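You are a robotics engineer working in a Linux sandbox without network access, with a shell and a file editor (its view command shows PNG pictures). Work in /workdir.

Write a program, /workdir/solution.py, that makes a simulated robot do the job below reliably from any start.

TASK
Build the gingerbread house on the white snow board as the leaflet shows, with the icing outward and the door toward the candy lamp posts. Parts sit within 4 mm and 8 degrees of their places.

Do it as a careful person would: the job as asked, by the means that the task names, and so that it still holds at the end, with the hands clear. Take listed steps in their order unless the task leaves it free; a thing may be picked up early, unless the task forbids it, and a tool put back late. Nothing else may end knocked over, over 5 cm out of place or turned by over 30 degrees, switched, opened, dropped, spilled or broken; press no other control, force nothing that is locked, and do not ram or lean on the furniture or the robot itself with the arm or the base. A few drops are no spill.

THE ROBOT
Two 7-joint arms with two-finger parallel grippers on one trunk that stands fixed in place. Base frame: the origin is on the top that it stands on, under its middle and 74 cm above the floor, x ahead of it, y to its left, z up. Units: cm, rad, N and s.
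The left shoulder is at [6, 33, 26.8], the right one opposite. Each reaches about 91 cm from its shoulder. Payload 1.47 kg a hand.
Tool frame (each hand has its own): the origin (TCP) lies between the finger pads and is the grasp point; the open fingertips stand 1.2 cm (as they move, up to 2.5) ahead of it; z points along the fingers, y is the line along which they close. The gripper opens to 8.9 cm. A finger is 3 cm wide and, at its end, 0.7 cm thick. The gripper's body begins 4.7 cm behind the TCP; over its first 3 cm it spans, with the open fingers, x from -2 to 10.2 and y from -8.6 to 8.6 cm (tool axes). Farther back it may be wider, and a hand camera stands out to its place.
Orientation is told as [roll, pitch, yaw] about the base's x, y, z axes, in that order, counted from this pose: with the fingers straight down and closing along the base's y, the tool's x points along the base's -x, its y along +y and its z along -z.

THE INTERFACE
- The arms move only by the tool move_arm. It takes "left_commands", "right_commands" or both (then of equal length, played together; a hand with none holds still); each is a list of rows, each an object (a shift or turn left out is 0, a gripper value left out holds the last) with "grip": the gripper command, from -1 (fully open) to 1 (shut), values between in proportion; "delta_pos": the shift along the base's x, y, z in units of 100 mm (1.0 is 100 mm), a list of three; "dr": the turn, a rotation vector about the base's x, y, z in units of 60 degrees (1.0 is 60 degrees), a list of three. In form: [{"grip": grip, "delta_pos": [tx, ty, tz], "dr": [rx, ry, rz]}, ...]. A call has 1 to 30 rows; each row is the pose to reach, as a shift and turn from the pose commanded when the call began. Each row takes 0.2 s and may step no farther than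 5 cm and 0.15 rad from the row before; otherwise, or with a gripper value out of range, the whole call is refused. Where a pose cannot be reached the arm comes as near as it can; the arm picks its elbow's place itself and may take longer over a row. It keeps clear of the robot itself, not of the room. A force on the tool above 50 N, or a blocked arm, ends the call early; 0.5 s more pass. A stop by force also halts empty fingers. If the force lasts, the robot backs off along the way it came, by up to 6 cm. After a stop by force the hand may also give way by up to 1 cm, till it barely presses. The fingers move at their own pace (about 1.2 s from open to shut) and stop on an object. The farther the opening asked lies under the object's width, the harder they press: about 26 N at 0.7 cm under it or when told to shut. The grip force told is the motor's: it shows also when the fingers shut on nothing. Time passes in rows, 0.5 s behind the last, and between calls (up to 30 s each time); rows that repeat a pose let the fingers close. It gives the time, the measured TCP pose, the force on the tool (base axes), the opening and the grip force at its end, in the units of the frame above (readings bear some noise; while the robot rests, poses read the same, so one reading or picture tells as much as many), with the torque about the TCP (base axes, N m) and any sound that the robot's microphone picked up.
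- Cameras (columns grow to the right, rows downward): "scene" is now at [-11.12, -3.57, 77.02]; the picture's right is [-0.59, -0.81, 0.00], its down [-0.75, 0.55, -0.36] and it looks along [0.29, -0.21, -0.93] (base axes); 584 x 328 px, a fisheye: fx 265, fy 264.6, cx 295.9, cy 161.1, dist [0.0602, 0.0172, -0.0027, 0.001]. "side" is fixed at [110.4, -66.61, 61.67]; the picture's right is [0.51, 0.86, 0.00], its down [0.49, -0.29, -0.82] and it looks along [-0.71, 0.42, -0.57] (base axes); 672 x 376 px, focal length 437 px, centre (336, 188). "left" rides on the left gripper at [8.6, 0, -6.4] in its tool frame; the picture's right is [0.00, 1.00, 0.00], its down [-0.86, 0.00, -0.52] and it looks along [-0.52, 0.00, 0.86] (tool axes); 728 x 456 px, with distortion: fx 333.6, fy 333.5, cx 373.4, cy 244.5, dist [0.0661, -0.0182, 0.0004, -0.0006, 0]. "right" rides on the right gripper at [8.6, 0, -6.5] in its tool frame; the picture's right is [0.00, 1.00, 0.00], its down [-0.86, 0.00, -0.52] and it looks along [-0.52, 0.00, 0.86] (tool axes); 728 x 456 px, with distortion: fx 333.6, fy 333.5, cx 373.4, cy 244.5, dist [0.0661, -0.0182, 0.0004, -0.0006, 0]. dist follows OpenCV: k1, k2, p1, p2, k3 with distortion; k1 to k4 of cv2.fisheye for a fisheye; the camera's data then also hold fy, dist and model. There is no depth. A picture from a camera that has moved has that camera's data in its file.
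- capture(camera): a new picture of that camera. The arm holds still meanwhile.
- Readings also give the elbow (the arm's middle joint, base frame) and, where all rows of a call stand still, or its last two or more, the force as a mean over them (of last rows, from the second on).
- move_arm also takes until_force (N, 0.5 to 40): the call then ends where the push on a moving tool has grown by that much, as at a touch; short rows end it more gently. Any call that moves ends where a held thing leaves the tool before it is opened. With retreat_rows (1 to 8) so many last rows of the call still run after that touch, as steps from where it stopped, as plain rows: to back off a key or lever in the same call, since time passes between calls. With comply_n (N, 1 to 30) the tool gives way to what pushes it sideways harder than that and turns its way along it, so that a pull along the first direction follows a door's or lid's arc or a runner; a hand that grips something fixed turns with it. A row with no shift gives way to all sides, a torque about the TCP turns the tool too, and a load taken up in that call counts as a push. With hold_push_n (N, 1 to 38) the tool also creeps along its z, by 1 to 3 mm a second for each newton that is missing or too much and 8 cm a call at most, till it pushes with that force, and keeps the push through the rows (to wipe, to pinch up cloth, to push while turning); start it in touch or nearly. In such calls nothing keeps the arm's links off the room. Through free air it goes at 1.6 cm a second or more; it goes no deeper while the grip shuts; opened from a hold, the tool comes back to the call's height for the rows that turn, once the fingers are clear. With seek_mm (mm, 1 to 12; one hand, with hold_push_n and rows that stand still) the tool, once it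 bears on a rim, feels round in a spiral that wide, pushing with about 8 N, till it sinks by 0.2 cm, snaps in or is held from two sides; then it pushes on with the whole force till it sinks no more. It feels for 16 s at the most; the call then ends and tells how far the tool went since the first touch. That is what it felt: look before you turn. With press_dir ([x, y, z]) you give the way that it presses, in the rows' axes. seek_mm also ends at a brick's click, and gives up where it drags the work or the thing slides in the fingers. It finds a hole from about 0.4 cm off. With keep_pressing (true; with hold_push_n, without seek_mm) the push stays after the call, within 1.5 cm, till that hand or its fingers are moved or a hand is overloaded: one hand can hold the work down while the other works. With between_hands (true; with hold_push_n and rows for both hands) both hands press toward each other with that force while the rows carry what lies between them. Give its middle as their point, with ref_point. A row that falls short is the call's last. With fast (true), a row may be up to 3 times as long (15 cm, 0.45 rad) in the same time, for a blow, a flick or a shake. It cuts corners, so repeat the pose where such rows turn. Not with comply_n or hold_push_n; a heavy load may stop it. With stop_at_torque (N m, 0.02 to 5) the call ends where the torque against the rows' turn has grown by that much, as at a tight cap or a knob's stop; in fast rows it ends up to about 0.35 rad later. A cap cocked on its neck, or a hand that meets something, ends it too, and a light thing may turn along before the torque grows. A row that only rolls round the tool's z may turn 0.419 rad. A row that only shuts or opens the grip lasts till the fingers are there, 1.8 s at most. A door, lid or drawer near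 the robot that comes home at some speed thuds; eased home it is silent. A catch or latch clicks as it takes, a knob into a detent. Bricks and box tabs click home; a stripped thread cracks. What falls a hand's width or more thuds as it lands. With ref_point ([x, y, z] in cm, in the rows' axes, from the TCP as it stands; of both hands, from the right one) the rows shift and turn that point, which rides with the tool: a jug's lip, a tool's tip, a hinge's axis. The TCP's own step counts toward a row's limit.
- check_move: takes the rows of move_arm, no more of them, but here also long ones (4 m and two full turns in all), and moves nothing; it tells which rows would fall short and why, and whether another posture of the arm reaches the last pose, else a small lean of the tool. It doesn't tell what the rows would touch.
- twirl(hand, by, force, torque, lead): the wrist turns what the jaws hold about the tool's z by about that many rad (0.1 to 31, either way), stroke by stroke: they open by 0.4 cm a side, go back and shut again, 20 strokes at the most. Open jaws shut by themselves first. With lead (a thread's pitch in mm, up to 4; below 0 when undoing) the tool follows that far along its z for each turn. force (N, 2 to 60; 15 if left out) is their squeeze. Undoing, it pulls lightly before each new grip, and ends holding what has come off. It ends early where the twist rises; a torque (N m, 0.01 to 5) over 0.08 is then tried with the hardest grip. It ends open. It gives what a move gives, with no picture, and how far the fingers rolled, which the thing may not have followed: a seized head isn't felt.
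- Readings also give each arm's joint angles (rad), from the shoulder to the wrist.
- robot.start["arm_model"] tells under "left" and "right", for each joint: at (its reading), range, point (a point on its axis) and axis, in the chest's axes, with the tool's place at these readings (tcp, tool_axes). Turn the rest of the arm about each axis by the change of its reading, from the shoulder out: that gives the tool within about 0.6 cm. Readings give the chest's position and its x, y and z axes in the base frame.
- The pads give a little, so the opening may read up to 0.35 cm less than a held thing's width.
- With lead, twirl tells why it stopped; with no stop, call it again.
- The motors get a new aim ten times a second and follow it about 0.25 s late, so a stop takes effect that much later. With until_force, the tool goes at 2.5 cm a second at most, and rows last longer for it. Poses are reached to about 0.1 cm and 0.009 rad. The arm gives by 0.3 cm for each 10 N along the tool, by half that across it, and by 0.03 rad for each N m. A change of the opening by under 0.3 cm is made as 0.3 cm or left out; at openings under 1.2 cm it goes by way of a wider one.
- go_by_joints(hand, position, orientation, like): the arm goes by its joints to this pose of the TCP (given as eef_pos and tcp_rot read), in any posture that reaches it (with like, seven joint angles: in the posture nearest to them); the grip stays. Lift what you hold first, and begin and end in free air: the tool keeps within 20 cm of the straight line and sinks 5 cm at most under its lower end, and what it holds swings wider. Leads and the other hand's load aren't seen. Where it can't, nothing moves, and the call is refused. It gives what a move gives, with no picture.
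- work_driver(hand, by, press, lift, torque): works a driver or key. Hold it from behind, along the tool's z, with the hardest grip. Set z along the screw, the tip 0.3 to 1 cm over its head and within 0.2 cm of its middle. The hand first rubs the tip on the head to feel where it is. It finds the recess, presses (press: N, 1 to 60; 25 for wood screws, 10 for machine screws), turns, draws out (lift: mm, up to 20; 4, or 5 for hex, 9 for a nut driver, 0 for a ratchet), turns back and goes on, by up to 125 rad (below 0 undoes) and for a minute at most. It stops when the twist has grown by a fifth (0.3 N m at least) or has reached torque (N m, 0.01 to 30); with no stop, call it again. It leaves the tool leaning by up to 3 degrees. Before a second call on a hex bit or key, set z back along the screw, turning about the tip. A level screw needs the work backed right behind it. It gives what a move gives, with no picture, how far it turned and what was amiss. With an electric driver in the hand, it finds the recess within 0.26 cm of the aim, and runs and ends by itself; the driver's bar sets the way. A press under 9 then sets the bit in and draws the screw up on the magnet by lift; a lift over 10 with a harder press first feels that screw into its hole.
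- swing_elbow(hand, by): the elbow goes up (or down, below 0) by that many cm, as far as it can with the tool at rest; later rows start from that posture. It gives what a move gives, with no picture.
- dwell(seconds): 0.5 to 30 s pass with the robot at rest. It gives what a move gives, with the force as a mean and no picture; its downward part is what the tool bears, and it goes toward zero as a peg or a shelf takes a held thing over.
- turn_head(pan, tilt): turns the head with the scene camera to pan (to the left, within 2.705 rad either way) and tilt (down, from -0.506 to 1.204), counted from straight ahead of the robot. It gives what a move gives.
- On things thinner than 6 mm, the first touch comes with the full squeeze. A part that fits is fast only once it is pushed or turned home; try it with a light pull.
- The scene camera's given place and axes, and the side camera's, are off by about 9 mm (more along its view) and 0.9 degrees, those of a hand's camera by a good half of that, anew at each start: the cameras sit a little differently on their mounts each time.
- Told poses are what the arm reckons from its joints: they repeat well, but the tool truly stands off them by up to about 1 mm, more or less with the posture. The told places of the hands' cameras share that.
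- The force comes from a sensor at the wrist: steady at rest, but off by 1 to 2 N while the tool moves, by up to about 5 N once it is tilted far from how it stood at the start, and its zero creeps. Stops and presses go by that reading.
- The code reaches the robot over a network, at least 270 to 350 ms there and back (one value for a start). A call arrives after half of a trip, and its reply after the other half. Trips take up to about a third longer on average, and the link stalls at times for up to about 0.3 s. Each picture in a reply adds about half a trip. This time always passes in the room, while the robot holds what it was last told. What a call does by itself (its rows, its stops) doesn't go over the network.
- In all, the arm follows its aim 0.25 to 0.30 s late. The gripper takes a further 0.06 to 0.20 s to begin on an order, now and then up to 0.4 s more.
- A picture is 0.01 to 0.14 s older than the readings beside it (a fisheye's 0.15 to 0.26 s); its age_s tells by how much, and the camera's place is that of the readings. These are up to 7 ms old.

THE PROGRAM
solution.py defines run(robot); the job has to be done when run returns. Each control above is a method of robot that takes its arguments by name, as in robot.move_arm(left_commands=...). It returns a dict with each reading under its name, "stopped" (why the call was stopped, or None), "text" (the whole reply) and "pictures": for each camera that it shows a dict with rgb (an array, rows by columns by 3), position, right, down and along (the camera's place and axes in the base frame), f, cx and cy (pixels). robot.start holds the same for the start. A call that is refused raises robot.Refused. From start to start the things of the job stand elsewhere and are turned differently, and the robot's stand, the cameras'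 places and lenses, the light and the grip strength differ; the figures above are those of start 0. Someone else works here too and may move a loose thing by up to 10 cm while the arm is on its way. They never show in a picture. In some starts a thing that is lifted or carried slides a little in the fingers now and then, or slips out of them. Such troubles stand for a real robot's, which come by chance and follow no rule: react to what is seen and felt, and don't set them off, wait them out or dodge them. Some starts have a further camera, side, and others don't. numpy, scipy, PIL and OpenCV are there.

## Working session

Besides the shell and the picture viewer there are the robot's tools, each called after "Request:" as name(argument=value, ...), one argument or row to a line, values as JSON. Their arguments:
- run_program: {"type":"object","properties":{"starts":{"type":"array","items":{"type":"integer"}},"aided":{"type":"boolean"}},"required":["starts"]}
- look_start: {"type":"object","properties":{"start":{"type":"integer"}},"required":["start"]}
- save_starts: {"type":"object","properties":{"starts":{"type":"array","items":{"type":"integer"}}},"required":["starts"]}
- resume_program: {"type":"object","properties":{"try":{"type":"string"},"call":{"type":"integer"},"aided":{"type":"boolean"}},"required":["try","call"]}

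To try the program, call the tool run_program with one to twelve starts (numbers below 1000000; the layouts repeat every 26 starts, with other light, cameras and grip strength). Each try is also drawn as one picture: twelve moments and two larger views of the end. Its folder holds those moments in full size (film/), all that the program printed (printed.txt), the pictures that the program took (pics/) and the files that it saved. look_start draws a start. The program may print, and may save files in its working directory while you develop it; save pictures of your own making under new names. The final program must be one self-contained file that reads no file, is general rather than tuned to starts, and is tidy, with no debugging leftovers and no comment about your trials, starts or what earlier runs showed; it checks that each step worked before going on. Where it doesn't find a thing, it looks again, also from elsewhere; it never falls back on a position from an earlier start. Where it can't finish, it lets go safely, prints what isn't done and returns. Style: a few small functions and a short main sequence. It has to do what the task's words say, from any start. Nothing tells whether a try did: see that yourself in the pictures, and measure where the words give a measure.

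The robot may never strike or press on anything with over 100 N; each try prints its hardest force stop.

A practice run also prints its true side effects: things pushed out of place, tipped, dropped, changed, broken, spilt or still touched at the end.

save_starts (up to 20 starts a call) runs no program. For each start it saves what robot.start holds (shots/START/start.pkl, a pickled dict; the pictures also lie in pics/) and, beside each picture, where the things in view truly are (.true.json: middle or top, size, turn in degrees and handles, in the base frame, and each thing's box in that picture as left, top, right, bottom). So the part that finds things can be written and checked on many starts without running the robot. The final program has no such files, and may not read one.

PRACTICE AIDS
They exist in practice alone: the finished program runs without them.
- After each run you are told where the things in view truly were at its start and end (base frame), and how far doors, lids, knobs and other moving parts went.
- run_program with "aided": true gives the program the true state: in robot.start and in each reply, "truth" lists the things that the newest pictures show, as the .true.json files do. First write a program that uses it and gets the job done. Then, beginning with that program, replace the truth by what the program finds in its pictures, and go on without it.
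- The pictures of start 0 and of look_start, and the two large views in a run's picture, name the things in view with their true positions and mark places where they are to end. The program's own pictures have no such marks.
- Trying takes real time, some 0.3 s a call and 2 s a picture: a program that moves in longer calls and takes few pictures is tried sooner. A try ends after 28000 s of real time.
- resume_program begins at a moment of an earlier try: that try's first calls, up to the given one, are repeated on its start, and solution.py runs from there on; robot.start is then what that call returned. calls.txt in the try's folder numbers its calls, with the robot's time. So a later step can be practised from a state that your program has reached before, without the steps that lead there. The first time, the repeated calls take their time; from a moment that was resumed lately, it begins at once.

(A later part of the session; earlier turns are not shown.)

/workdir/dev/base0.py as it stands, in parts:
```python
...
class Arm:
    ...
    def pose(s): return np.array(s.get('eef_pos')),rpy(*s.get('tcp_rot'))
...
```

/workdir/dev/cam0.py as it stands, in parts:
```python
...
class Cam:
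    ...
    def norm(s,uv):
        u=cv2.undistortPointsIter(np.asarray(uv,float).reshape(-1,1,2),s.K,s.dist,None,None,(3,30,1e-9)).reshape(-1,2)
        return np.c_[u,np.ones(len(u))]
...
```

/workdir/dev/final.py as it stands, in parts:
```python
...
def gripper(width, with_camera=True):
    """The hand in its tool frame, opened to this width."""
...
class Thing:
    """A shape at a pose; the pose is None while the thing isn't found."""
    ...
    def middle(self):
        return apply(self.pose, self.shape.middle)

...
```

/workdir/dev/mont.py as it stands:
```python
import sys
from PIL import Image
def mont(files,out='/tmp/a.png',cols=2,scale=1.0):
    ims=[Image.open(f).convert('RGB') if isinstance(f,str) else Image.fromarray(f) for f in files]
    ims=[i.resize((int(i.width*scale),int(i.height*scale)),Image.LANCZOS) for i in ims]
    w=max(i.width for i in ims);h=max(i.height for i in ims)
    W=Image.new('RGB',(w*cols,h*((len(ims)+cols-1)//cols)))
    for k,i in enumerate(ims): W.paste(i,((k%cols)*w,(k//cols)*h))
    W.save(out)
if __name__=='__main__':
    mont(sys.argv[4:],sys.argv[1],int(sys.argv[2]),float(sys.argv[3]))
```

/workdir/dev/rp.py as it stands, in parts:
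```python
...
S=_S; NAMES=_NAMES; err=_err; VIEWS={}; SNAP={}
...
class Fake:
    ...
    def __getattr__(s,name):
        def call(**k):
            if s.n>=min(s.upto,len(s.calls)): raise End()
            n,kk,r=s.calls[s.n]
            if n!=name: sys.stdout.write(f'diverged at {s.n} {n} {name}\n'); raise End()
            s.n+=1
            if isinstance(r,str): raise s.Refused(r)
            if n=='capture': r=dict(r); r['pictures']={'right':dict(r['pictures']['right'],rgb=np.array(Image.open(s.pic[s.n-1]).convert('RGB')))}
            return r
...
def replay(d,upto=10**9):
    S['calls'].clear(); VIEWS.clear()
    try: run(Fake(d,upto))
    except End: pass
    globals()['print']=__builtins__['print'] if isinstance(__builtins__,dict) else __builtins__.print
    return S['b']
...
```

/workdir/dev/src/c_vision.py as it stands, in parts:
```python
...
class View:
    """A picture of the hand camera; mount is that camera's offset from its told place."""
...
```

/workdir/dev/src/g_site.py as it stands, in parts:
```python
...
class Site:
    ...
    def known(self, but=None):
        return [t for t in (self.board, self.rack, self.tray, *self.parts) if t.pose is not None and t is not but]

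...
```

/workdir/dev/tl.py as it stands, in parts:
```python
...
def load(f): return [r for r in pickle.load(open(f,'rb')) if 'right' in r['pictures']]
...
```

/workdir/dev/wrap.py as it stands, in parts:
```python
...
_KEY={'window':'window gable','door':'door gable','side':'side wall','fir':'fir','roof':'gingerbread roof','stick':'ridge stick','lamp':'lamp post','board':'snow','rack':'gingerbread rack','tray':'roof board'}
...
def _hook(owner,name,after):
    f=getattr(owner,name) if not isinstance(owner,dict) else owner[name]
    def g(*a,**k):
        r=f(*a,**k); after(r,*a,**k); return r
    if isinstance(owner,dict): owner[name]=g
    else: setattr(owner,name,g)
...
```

View /workdir/start0/pics/000_side.png

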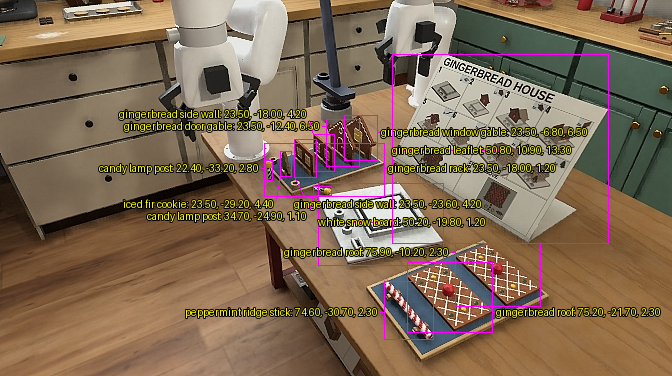

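```bash
cd /workdir/runs && awk -F'[][ ]' '($2>=500 && $2<=545) || $2>=586' 011_start0/out.txt | grep -v "track \(window\|door\|side\|rack\|tray\|fir\|board\)" | cut -c1-170 | head -90
```

```text
[500 1072s] INSPECT [0.37, 0.27, 0.2, 0.57, 0.62]
[501 1072s] PLAN roof drawback [0.5] tcp (0.3 -0.3 3.6) z (0.15 -0.15 -0.98) pick lean/twist (9 -8) 205 put (-1 32) 111 cpu 29
[505 1081s]   track roof (76, 111) at(76.0 -10.0 2.5) tilt 1 ERR(0.1 0.2 0.2) ttilt 0
[507 1084s]   track roof (78, 209) at(76.1 -10.0 2.6) tilt 1 ERR(1.9 5.3 0.3) ttilt 0
[509 1090s]   grip 1.45 1.4 0.1
[511 1095s] PRINT right roof: the fingers missed the part
[527 1127s]   best board [(1041, 1336), (1031, 1322), (483, 1090)] at(50.1 -19.7 1.2) tilt 0 ERR(0.0 0.1 0.1) ttilt 0
[527 1127s]   track roof (410, 691) at(46.7 -16.1 10.7) tilt 40 ERR(0.0 0.1 -0.0) ttilt 40
[527 1127s]   track roof (0, 354) None
[527 1127s]   track stick (102, 155) at(74.6 -30.6 2.4) tilt 1 ERR(-0.0 0.1 0.1) ttilt 90
[527 1127s]   track lamp (240, 324) at(34.7 -24.6 0.7) tilt 85 ERR(-0.0 0.0 -0.0) ttilt 86
[527 1127s]   track lamp (92, 128) at(22.4 -33.2 2.8) tilt 0 ERR(0.0 0.0 0.0) ttilt 0
[527 1127s]   best roof [(409, 691), (241, 362), (195, 309)] at(74.3 -15.2 2.3) tilt 0 ERR(0.1 0.1 -0.0) ttilt 0
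[531 1140s] PLAN roof drawback [0.5] tcp (0.4 -0.0 3.6) z (0.21 -0.00 -0.98) pick lean/twist (12 0) 260 put (7 27) 156 cpu 32
[535 1150s]   track roof (64, 115) at(74.3 -15.1 2.3) tilt 0 ERR(0.1 0.2 -0.0) ttilt 0
[537 1154s]   track roof (155, 228) at(74.3 -15.1 2.3) tilt 0 ERR(0.1 0.2 -0.0) ttilt 0
[539 1160s]   grip 1.45 1.91 15.5
[542 1168s]   best roof [(38, 102), (37, 102), (19, 103)] at(54.7 -18.3 14.5) tilt 41 ERR(-0.1 -0.0 -0.1) ttilt 40
[542 1168s]   load grip (0.38 0.09 3.65) (0.214 -0.001 -0.977) w 1.91
[545 1172s]   best roof [(42, 103), (21, 102), (18, 103)] at(55.0 -18.3 12.0) tilt 40 ERR(-0.1 -0.1 -0.1) ttilt 40
[545 1172s]   load grip (0.37 0.11 3.70) (0.211 0.002 -0.978) w 1.91
[586 1256s] INSPECT [0.38, 0.19, 0.15, 0.58, 0.55, 0.7, 0.58]
[586 1256s] PLAN none lamp at(34.7 -24.6 0.7) tilt 85 ERR(-0.0 0.0 -0.0) ttilt 86
[587 1256s] PLAN lamp drawback [1] tcp (-0.4 -0.1 6.0) z (0.25 0.07 -0.97) pick lean/twist (1 15) 178 put (15 0) 94 cpu 37
[590 1265s]   track lamp (45, 55) at(22.4 -33.2 2.8) tilt 1 ERR(0.0 0.0 -0.0) ttilt 0
[592 1269s]   track lamp (91, 117) at(22.4 -33.2 2.7) tilt 0 ERR(0.0 0.0 -0.1) ttilt 0
[594 1276s]   grip 1.07 1.55 14.9
[597 1282s]   best lamp [(19, 46), (17, 46), (14, 47)] at(51.1 -28.0 8.3) tilt 0 ERR(-0.0 0.1 -0.1) ttilt 1
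[597 1282s]   load grip (-0.42 -0.15 6.12) (0.249 0.067 -0.966) w 1.55
[600 1287s]   best lamp [(19, 46), (8, 35), (7, 35)] at(51.0 -28.1 5.7) tilt 0 ERR(0.0 0.0 0.1) ttilt 0
[600 1287s]   load grip (-0.42 -0.16 5.94) (0.250 0.070 -0.966) w 1.55
[602 1292s] stop: stopped in row 11 (right hand): the force on the tool changed by as much as was asked; the F [-0.2, 0.1, 0.9]
[603 1293s] stop: stopped in row 2 (right hand): the force on the tool changed by as much as was asked; the  F [-0.3, 0.1, 1.0]
[603 1293s]   feel left 0.25 z 7.24
[604 1293s]   best lamp [(8, 30), (4, 28), (4, 29)] at(51.0 -28.1 4.0) tilt 0 ERR(0.0 0.0 0.0) ttilt 1
[604 1293s]   load grip (-0.42 -0.16 5.94) (0.250 0.071 -0.966) w 1.55
[614 1317s]   track roof (157, 320) at(46.8 -16.2 10.6) tilt 40 ERR(-0.0 0.1 -0.1) ttilt 40
[614 1317s]   track roof (235, 337) at(54.8 -18.1 10.6) tilt 40 ERR(0.0 0.1 -0.1) ttilt 40
[614 1317s]   track stick (92, 160) at(50.7 -17.2 13.1) tilt 1 ERR(-0.1 0.1 0.0) ttilt 90
[614 1317s]   track lamp (57, 78) at(51.1 -28.1 3.9) tilt 3 ERR(0.1 0.0 -0.1) ttilt 0
[615 1320s] INSPECT [0.43, 0.17, 0.17, 0.61, 0.59, 0.72, 0.72, 0.34]
[615 1320s] PLAN none lamp at(34.7 -24.6 0.7) tilt 85 ERR(-0.0 0.0 -0.0) ttilt 86
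[615 1320s] PRINT left lamp post: no part for it is within reach
[630 1348s]   best board [(776, 972)] at(50.1 -19.7 1.2) tilt 0 ERR(0.0 0.1 0.1) ttilt 0
[630 1348s]   track roof (302, 549) at(46.8 -16.2 10.6) tilt 40 ERR(-0.0 0.1 -0.1) ttilt 40
[630 1348s]   track roof (351, 516) at(54.8 -18.1 10.7) tilt 40 ERR(-0.0 0.1 0.0) ttilt 40
[630 1348s]   track stick (107, 207) at(50.7 -17.3 13.1) tilt 1 ERR(-0.1 0.0 0.0) ttilt 90
[630 1348s]   track lamp (267, 386) at(34.7 -24.6 0.7) tilt 85 ERR(-0.0 -0.0 -0.0) ttilt 86
[630 1348s]   track lamp (101, 130) at(51.0 -28.1 4.0) tilt 2 ERR(-0.0 0.0 0.0) ttilt 0
[633 1362s] PLAN none lamp at(34.7 -24.6 0.7) tilt 85 ERR(-0.0 -0.0 -0.0) ttilt 86
[633 1362s] PRINT left lamp post: no part for it is within reach
[648 1390s]   best board [(730, 899)] at(50.1 -19.7 1.2) tilt 0 ERR(0.0 0.1 0.1) ttilt 0
[648 1390s]   track roof (332, 580) at(46.8 -16.2 10.7) tilt 40 ERR(-0.0 0.1 -0.0) ttilt 40
[648 1390s]   track roof (379, 529) at(54.8 -18.1 10.7) tilt 40 ERR(-0.0 0.1 -0.0) ttilt 40
[648 1390s]   track stick (143, 251) at(50.7 -17.2 13.1) tilt 1 ERR(-0.1 0.1 0.0) ttilt 90
[648 1390s]   track lamp (269, 393) at(34.7 -24.6 0.7) tilt 85 ERR(-0.0 0.0 -0.0) ttilt 86
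[648 1390s]   track lamp (99, 124) at(51.0 -28.1 4.0) tilt 3 ERR(-0.0 0.0 -0.0) ttilt 0
[652 1402s] PLAN roof drawback [1.5] tcp (-0.2 0.0 3.7) z (0.41 -0.00 -0.91) pick lean/twist (4 15) 153 put (4 16) 154 cpu 43
[655 1408s]   track roof (70, 107) at(54.8 -18.1 10.7) tilt 40 ERR(-0.0 0.1 -0.0) ttilt 40
[657 1412s]   track roof (131, 190) at(54.8 -18.1 10.7) tilt 40 ERR(-0.0 0.1 -0.0) ttilt 40
[659 1419s]   grip 1.45 1.91 15.5
[662 1424s]   best roof [(40, 86), (39, 86), (23, 89)] at(54.9 -18.2 14.5) tilt 40 ERR(-0.0 0.1 -0.1) ttilt 40
[662 1424s]   load grip (-0.21 -0.02 3.77) (0.411 -0.001 -0.912) w 1.91
[665 1428s]   best roof [(29, 87), (25, 88), (23, 88)] at(54.9 -18.3 12.1) tilt 40 ERR(-0.1 0.1 -0.0) ttilt 40
[665 1428s]   load grip (-0.15 -0.01 3.77) (0.411 -0.002 -0.912) w 1.91
[667 1433s] stop: stopped in row 9 (right hand): the force on the tool changed by as much as was asked; the  F [1.0, -0.1, 0.5]
[668 1434s] stop: stopped in row 3 (right hand): the force on the tool changed by as much as was asked; the  F [1.3, -0.3, 0.8]
[668 1434s]   feel left 0.82 z 13.24
[669 1434s]   best roof [(31, 85), (21, 85), (19, 86)] at(54.9 -18.3 11.2) tilt 40 ERR(-0.1 0.1 0.0) ttilt 31
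[669 1434s]   load grip (-0.15 -0.01 3.75) (0.410 -0.004 -0.912) w 1.91
[673 1438s]   best roof [(39, 84), (38, 84), (13, 88)] at(54.8 -18.3 12.0) tilt 40 ERR(-0.1 0.1 0.0) ttilt 31
[673 1438s]   load grip (-0.15 -0.04 3.74) (0.421 -0.008 -0.907) w 1.91
[675 1442s] stop: stopped in row 8 (right hand): the force on the tool changed by as much as was asked; the  F [0.9, -0.4, 0.4]
[676 1444s] stop: stopped in row 4 (right hand): the force on the tool changed by as much as was asked; the  F [1.0, -0.4, 0.3]
[676 1444s]   feel left 0.83 z 13.23
[677 1444s]   best roof [(23, 84), (20, 85), (19, 85)] at(54.9 -18.2 11.1) tilt 40 ERR(-0.1 0.2 -0.1) ttilt 31
[677 1444s]   load grip (-0.21 -0.06 3.82) (0.422 -0.015 -0.907) w 1.91
[681 1448s]   best roof [(38, 85), (38, 86), (9, 85)] at(54.8 -18.3 12.0) tilt 41 ERR(-0.1 0.2 -0.1) ttilt 31
[681 1448s]   load grip (-0.23 -0.05 3.85) (0.440 -0.011 -0.898) w 1.91
[683 1453s] stop: stopped in row 11 (right hand): the force on the tool changed by as much as was asked; the F [0.8, -0.5, 0.7]
[684 1454s] stop: stopped in row 3 (right hand): the force on the tool changed by as much as was asked; the  F [0.9, -0.1, 0.6]
[684 1454s]   feel left 0.54 z 13.07
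[685 1454s]   best roof [(27, 77), (24, 84), (18, 84)] at(55.0 -18.4 10.5) tilt 41 ERR(-0.3 0.2 -0.5) ttilt 31
[685 1454s]   load grip (-0.46 -0.06 4.27) (0.458 -0.012 -0.889) w 1.91
[694 1475s]   track roof (158, 330) at(46.7 -16.2 10.6) tilt 40 ERR(0.0 0.1 -0.1) ttilt 40
[694 1475s]   track roof (27, 341) None
[694 1475s]   track stick (23, 147) at(50.4 -17.2 13.3) tilt 3 ERR(-6.6 1.8 5.5) ttilt 90
[694 1475s]   track lamp (79, 98) at(51.0 -28.0 4.0) tilt 0 ERR(0.0 0.1 -0.0) ttilt 0
[694 1475s] PRINT right roof: a part isn't where it was put
[709 1503s]   best board [(866, 1275)] at(50.1 -19.7 1.2) tilt 0 ERR(0.0 0.1 0.1) ttilt 0
```

View /workdir/runs/011_start0/film.png

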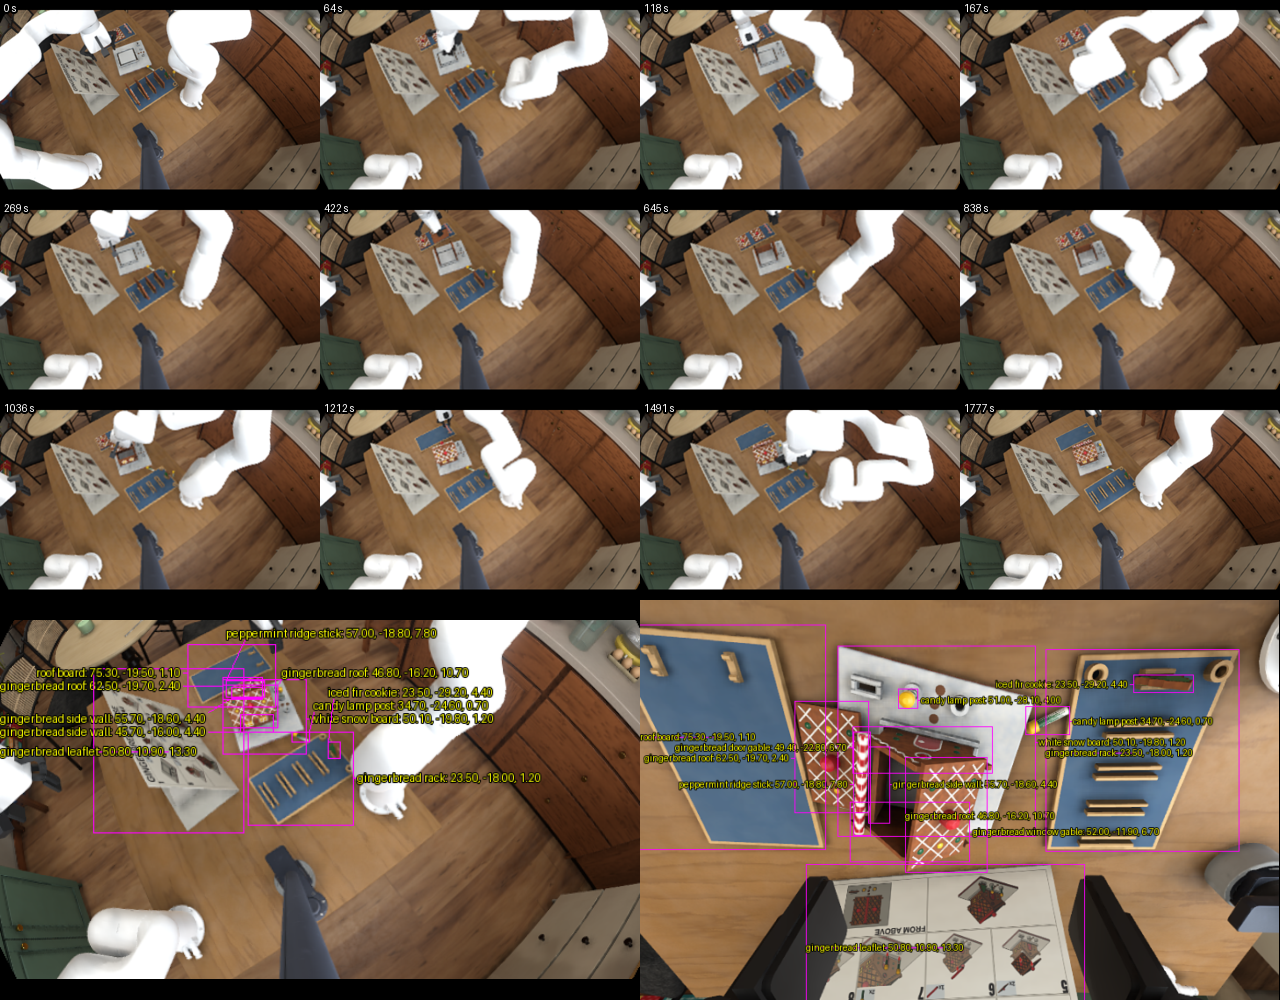

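```bash
cd /workdir/dev && cat > dump011.py <<'E'
from rp import *
from rp import _hook
recs=[]
def keep(r,b):
    n=len(S['calls'])
    recs.append(dict(n=n,t=S['t'],arm=b.arm.pose,width=b.arm.width,mount=b.site.mount,held=(b.site.known().index(b.site.held) if b.site.held else None),
      grip0=G.get('g'),things=[(NAMES[t.shape],t.pose) for t in b.site.known()],truth=S['truth'],meta=S['calls'][-1][2]['pictures']['right'],caller=sys._getframe(2).f_code.co_name+'/'+sys._getframe(3).f_code.co_name+'/'+sys._getframe(4).f_code.co_name))
G={}
_hook(Builder,'look',keep)
_hook(Builder,'pick',lambda r,b,*a:G.update(g=b.grip))
d=sys.argv[1]
replay(d)
pickle.dump(recs,open(f'/workdir/runs/{d}/snaps.pkl','wb')); print(d,len(recs))
E
(python3 dump011.py 011_start0 & python3 dump011.py 011_start1; wait; python3 dump011.py 011_start4) 2>&1 | tail -30; python3 - <<'E'
import pickle
r=pickle.load(open('/workdir/runs/011_start0/snaps.pkl','rb'))
print(r[10]['truth'][:3], r[10]['caller'], r[10]['meta'].keys())
E
```

```text
window gable: the part doesn't go into its place
window gable: no part for it is within reach
window gable: no part for it is within reach
window gable: no part for it is within reach
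window gable: no part for it is within reach
Not done: window gable, left roof, right roof, ridge stick, right lamp post, left lamp post, fir
011_start1 122
window gable: the part doesn't go into its place
left wall: the part doesn't go into its place
left wall: the part doesn't go into its place
right roof: the fingers missed the part
left lamp post: no part for it is within reach
left lamp post: no part for it is within reach
right roof: a part isn't where it was put
right roof: a part isn't where it was put
right roof: a part isn't where it was put
right roof: a part isn't where it was put
Not done: right roof, ridge stick, left lamp post, fir
011_start0 247
door gable: no part for it is within reach
door gable: no part for it is within reach
door gable: no part for it is within reach
door gable: no part for it is within reach
Not done: door gable, left roof, right roof, ridge stick, right lamp post, left lamp post, fir
011_start4 94
[{'name': 'white snow board', 'centre': [50.2, -19.8, 1.2], 'size': [23.0, 21.0, 2.4], 'yaw': -14.0, 'tilt': 0, 'foot_top_z': [0.0, 2.4]}, {'name': 'gingerbread window gable', 'centre': [52.2, -12.1, 9.1], 'size': [15.5, 0.7, 11.0], 'yaw': 166.0, 'tilt': 1, 'foot_top_z': [3.6, 14.6]}, {'name': 'gingerbread door gable', 'centre': [23.5, -12.4, 6.5], 'size': [15.5, 0.7, 11.0], 'yaw': 0.0, 'tilt': 0, 'foot_top_z': [1.0, 12.0]}] regard_load/g/put dict_keys(['position', 'right', 'down', 'along', 'f', 'cx', 'cy', 'fy', 'dist', 'model', 'age_s'])
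```

```bash
cd /workdir/dev && cat > sn.py <<'E'
# offline access to snapshots: from sn import *; R=load('011_start0'); v,T,held=scene(R[i])
from rp import *
BY={v:k for k,v in NAMES.items()}
def load(d):
    R=pickle.load(open(f'/workdir/runs/{d}/snaps.pkl','rb'))
    pics=sorted(glob.glob(f'/workdir/runs/{d}/pics/*_right.png'))[1:]
    for r,p in zip(R,pics): r['pic']=p; r['run']=d
    return R
def view(r):
    hand=Thing(gripper(round(r['width'],1),with_camera=False),r['arm'])
    return View(dict(r['meta'],rgb=np.array(Image.open(r['pic']).convert('RGB'))),hand,r['mount'])
def scene(r):
    T=[Thing(BY[n],p) for n,p in r['things']]; S['truth']=r['truth']
    return view(r),T,(None if r['held'] is None else T[r['held']])
def tru(t,r):
    from rp import _KEY
    n=NAMES[t.shape]; c=[x for x in r['truth'] if _KEY[n] in x['name'] and (n=='tray' or 'roof board' not in x['name'])]
    return min(c,key=lambda x:norm(x['centre']-t.middle())) if c else None
E
cat > e1.py <<'E'
from sn import *
for d in ('011_start0','011_start1','011_start4'):
    for r in load(d):
        if r['held'] is None or 'regard' not in r['caller']: continue
        v,T,h=scene(r); h.pose=r['arm']@inv(r['grip0']); x=tru(h,r)
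        if x is None: print(d,r['n'],NAMES[h.shape],'no truth'); continue
        dv=x['centre']-h.middle()
        print(d[-1],r['n'],NAMES[h.shape],'tcp z %.2f'%r['arm'][2,3],'true-nominal (part axes)',dv@h.pose[:3,:3],'tilt',x['tilt'],'foot',x['foot_top_z'][0],'w',r['width'])
E
python3 e1.py | awk 'NR<=75'
```

```text
0 35 window tcp z 13.98 true-nominal (part axes) [-0.02  0.06 -0.06] tilt 0 foot 5.7 w 0.61
0 38 window tcp z 11.88 true-nominal (part axes) [-0.02  0.05 -0.05] tilt 1 foot 3.6 w 0.61
0 42 window tcp z 10.48 true-nominal (part axes) [-0.02  0.16 -0.06] tilt 0 foot 2.2 w 0.61
0 46 window tcp z 11.67 true-nominal (part axes) [-0.01  0.13 -0.04] tilt 1 foot 3.3 w 0.61
0 50 window tcp z 10.60 true-nominal (part axes) [-0.08  0.06 -0.08] tilt 1 foot 2.3 w 0.61
0 54 window tcp z 11.53 true-nominal (part axes) [-0.06  0.12 -0.01] tilt 0 foot 3.2 w 0.61
0 58 window tcp z 10.68 true-nominal (part axes) [-0.09  0.14 -0.06] tilt 1 foot 2.3 w 0.61
0 62 window tcp z 11.44 true-nominal (part axes) [-0.07  0.1  -0.13] tilt 1 foot 3.0 w 0.61
0 66 window tcp z 10.38 true-nominal (part axes) [-0.05  0.08 -0.06] tilt 1 foot 2.0 w 0.61
0 70 window tcp z 12.91 true-nominal (part axes) [-0.05  0.14 -0.09] tilt 1 foot 4.5 w 0.61
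0 73 window tcp z 11.89 true-nominal (part axes) [-0.1   0.13  0.03] tilt 0 foot 3.6 w 0.61
0 77 window tcp z 14.27 true-nominal (part axes) [-0.07  0.15 -0.05] tilt 0 foot 5.9 w 0.61
0 80 window tcp z 12.41 true-nominal (part axes) [-0.03  0.13  0.01] tilt 1 foot 4.0 w 0.61
0 119 window tcp z 13.99 true-nominal (part axes) [-0.03  0.   -3.28] tilt 0 foot 2.4 w 0.61
0 122 window tcp z 13.94 true-nominal (part axes) [ 0.01  0.01 -3.33] tilt 2 foot 2.4 w 0.61
0 126 window tcp z 13.58 true-nominal (part axes) [-0.1   0.07 -3.27] tilt 1 foot 2.0 w 0.61
0 130 window tcp z 16.90 true-nominal (part axes) [-0.05  0.11 -3.28] tilt 1 foot 5.3 w 0.61
0 133 window tcp z 16.17 true-nominal (part axes) [-0.11  0.08 -3.25] tilt 1 foot 4.6 w 0.61
0 154 door tcp z 13.95 true-nominal (part axes) [ 0.01 -0.03 -0.1 ] tilt 0 foot 5.6 w 0.65
0 157 door tcp z 11.23 true-nominal (part axes) [ 0.01 -0.05 -0.08] tilt 1 foot 2.9 w 0.65
0 161 door tcp z 9.52 true-nominal (part axes) [ 0.03 -0.04 -0.08] tilt 0 foot 1.2 w 0.61
0 165 door tcp z 11.93 true-nominal (part axes) [-0.03 -0.04  0.01] tilt 1 foot 3.6 w 0.61
0 169 door tcp z 9.52 true-nominal (part axes) [-0.04  0.04  0.02] tilt 0 foot 1.2 w 0.61
0 173 door tcp z 12.23 true-nominal (part axes) [ 0.   -0.07  0.  ] tilt 1 foot 3.9 w 0.61
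0 176 door tcp z 10.53 true-nominal (part axes) [-0.04 -0.09 -0.09] tilt 1 foot 2.2 w 0.61
0 180 door tcp z 12.81 true-nominal (part axes) [-0.06 -0.05 -0.07] tilt 1 foot 4.4 w 0.61
0 183 door tcp z 10.62 true-nominal (part axes) [-0.09  0.01 -0.09] tilt 1 foot 2.2 w 0.61
0 206 side tcp z 16.34 true-nominal (part axes) [-0.09  0.12 -1.19] tilt 1 foot 10.0 w 0.65
0 209 side tcp z 9.18 true-nominal (part axes) [-0.04  0.09 -1.13] tilt 1 foot 2.9 w 0.65
0 212 side tcp z 8.77 true-nominal (part axes) [-0.07  0.07 -1.12] tilt 1 foot 2.5 w 0.65
0 235 side tcp z 16.34 true-nominal (part axes) [ 0.14 -0.01  0.04] tilt 0 foot 11.2 w 0.61
0 239 side tcp z 8.08 true-nominal (part axes) [ 0.05  0.04 -0.  ] tilt 1 foot 2.9 w 0.61
0 243 side tcp z 6.35 true-nominal (part axes) [ 0.04 -0.01  0.03] tilt 1 foot 1.2 w 0.61
0 247 side tcp z 9.17 true-nominal (part axes) [ 0.1  -0.02  0.01] tilt 0 foot 4.0 w 0.61
0 250 side tcp z 8.28 true-nominal (part axes) [ 0.11  0.01 -0.  ] tilt 1 foot 3.2 w 0.61
0 254 side tcp z 12.66 true-nominal (part axes) [0.09 0.01 0.02] tilt 1 foot 7.5 w 0.61
0 257 side tcp z 12.16 true-nominal (part axes) [0.06 0.02 0.02] tilt 1 foot 7.0 w 0.61
0 261 side tcp z 14.95 true-nominal (part axes) [ 0.04 -0.06  0.02] tilt 1 foot 9.8 w 0.61
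0 264 side tcp z 14.73 true-nominal (part axes) [0.05 0.06 0.05] tilt 1 foot 9.6 w 0.61
0 268 side tcp z 18.22 true-nominal (part axes) [ 0.09  0.05 -0.54] tilt 2 foot 12.4 w 0.61
0 271 side tcp z 17.90 true-nominal (part axes) [ 0.09  0.06 -0.52] tilt 3 foot 12.1 w 0.61
0 275 side tcp z 20.20 true-nominal (part axes) [ 0.07  0.02 -1.22] tilt 4 foot 13.5 w 0.61
0 278 side tcp z 20.50 true-nominal (part axes) [ 0.08  0.06 -1.62] tilt 5 foot 13.3 w 0.61
0 314 door tcp z 14.25 true-nominal (part axes) [-0.06  0.24  0.65] tilt 6 foot 5.6 w 0.61
0 317 door tcp z 11.48 true-nominal (part axes) [-0.01  0.23  0.73] tilt 5 foot 2.9 w 0.61
0 320 door tcp z 10.40 true-nominal (part axes) [0.02 0.23 0.7 ] tilt 5 foot 1.7 w 0.61
0 341 side tcp z 16.35 true-nominal (part axes) [0.14 0.07 0.03] tilt 0 foot 11.3 w 0.61
0 345 side tcp z 8.15 true-nominal (part axes) [ 0.1   0.12 -0.27] tilt 1 foot 2.7 w 0.61
0 348 side tcp z 7.02 true-nominal (part axes) [ 0.15  0.08 -0.24] tilt 1 foot 1.6 w 0.61
0 352 side tcp z 9.62 true-nominal (part axes) [ 0.17  0.09 -0.24] tilt 1 foot 4.2 w 0.61
0 355 side tcp z 9.47 true-nominal (part axes) [ 0.13  0.05 -0.29] tilt 1 foot 4.0 w 0.61
0 359 side tcp z 13.00 true-nominal (part axes) [ 0.07  0.14 -0.22] tilt 1 foot 7.5 w 0.61
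0 362 side tcp z 11.96 true-nominal (part axes) [ 0.15  0.03 -0.28] tilt 1 foot 6.5 w 0.61
0 366 side tcp z 16.60 true-nominal (part axes) [ 0.1   0.09 -0.22] tilt 1 foot 11.1 w 0.61
0 369 side tcp z 15.41 true-nominal (part axes) [ 0.14  0.06 -0.23] tilt 1 foot 10.0 w 0.61
0 373 side tcp z 19.01 true-nominal (part axes) [ 0.13  0.16 -0.23] tilt 1 foot 13.6 w 0.61
0 376 side tcp z 19.28 true-nominal (part axes) [ 0.18  0.07 -0.2 ] tilt 1 foot 13.9 w 0.61
0 380 side tcp z 22.89 true-nominal (part axes) [ 0.1   0.05 -0.21] tilt 1 foot 17.4 w 0.61
0 383 side tcp z 21.29 true-nominal (part axes) [ 0.14  0.13 -0.21] tilt 1 foot 15.9 w 0.61
0 419 side tcp z 16.35 true-nominal (part axes) [ 0.18 -0.05  0.04] tilt 0 foot 11.3 w 0.61
0 422 side tcp z 10.74 true-nominal (part axes) [0.19 0.05 0.05] tilt 1 foot 5.6 w 0.61
0 425 side tcp z 11.38 true-nominal (part axes) [0.17 0.06 0.11] tilt 1 foot 6.3 w 0.61
0 429 side tcp z 13.61 true-nominal (part axes) [0.17 0.06 0.08] tilt 1 foot 8.5 w 0.61
0 432 side tcp z 13.08 true-nominal (part axes) [0.11 0.12 0.11] tilt 1 foot 8.0 w 0.61
0 454 door tcp z 14.25 true-nominal (part axes) [-0.07 -0.04  0.25] tilt 2 foot 5.6 w 0.61
0 457 door tcp z 13.61 true-nominal (part axes) [ 0.01 -0.05  0.19] tilt 2 foot 5.0 w 0.61
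0 460 door tcp z 12.17 true-nominal (part axes) [-0.02  0.01  0.22] tilt 3 foot 3.5 w 0.61
0 483 roof tcp z 16.09 true-nominal (part axes) [-0.01  0.02  0.05] tilt 40 foot 10.9 w 1.91
0 486 roof tcp z 13.58 true-nominal (part axes) [ 0.01 -0.    0.01] tilt 39 foot 8.2 w 1.91
0 490 roof tcp z 12.28 true-nominal (part axes) [-0.07  0.05 -0.01] tilt 39 foot 6.9 w 1.91
0 542 roof tcp z 16.09 true-nominal (part axes) [-0.04  0.02  0.08] tilt 40 foot 10.9 w 1.91
0 545 roof tcp z 13.65 true-nominal (part axes) [-0.01  0.06  0.05] tilt 40 foot 8.5 w 1.91
0 549 roof tcp z 12.37 true-nominal (part axes) [-0.06  0.04 -0.02] tilt 38 foot 7.3 w 1.91
0 570 stick tcp z 18.99 true-nominal (part axes) [ 0.02  0.18 -0.04] tilt 91 foot 16.5 w 1.08
0 573 stick tcp z 16.36 true-nominal (part axes) [-0.05  0.09 -0.  ] tilt 91 foot 13.9 w 1.08
```

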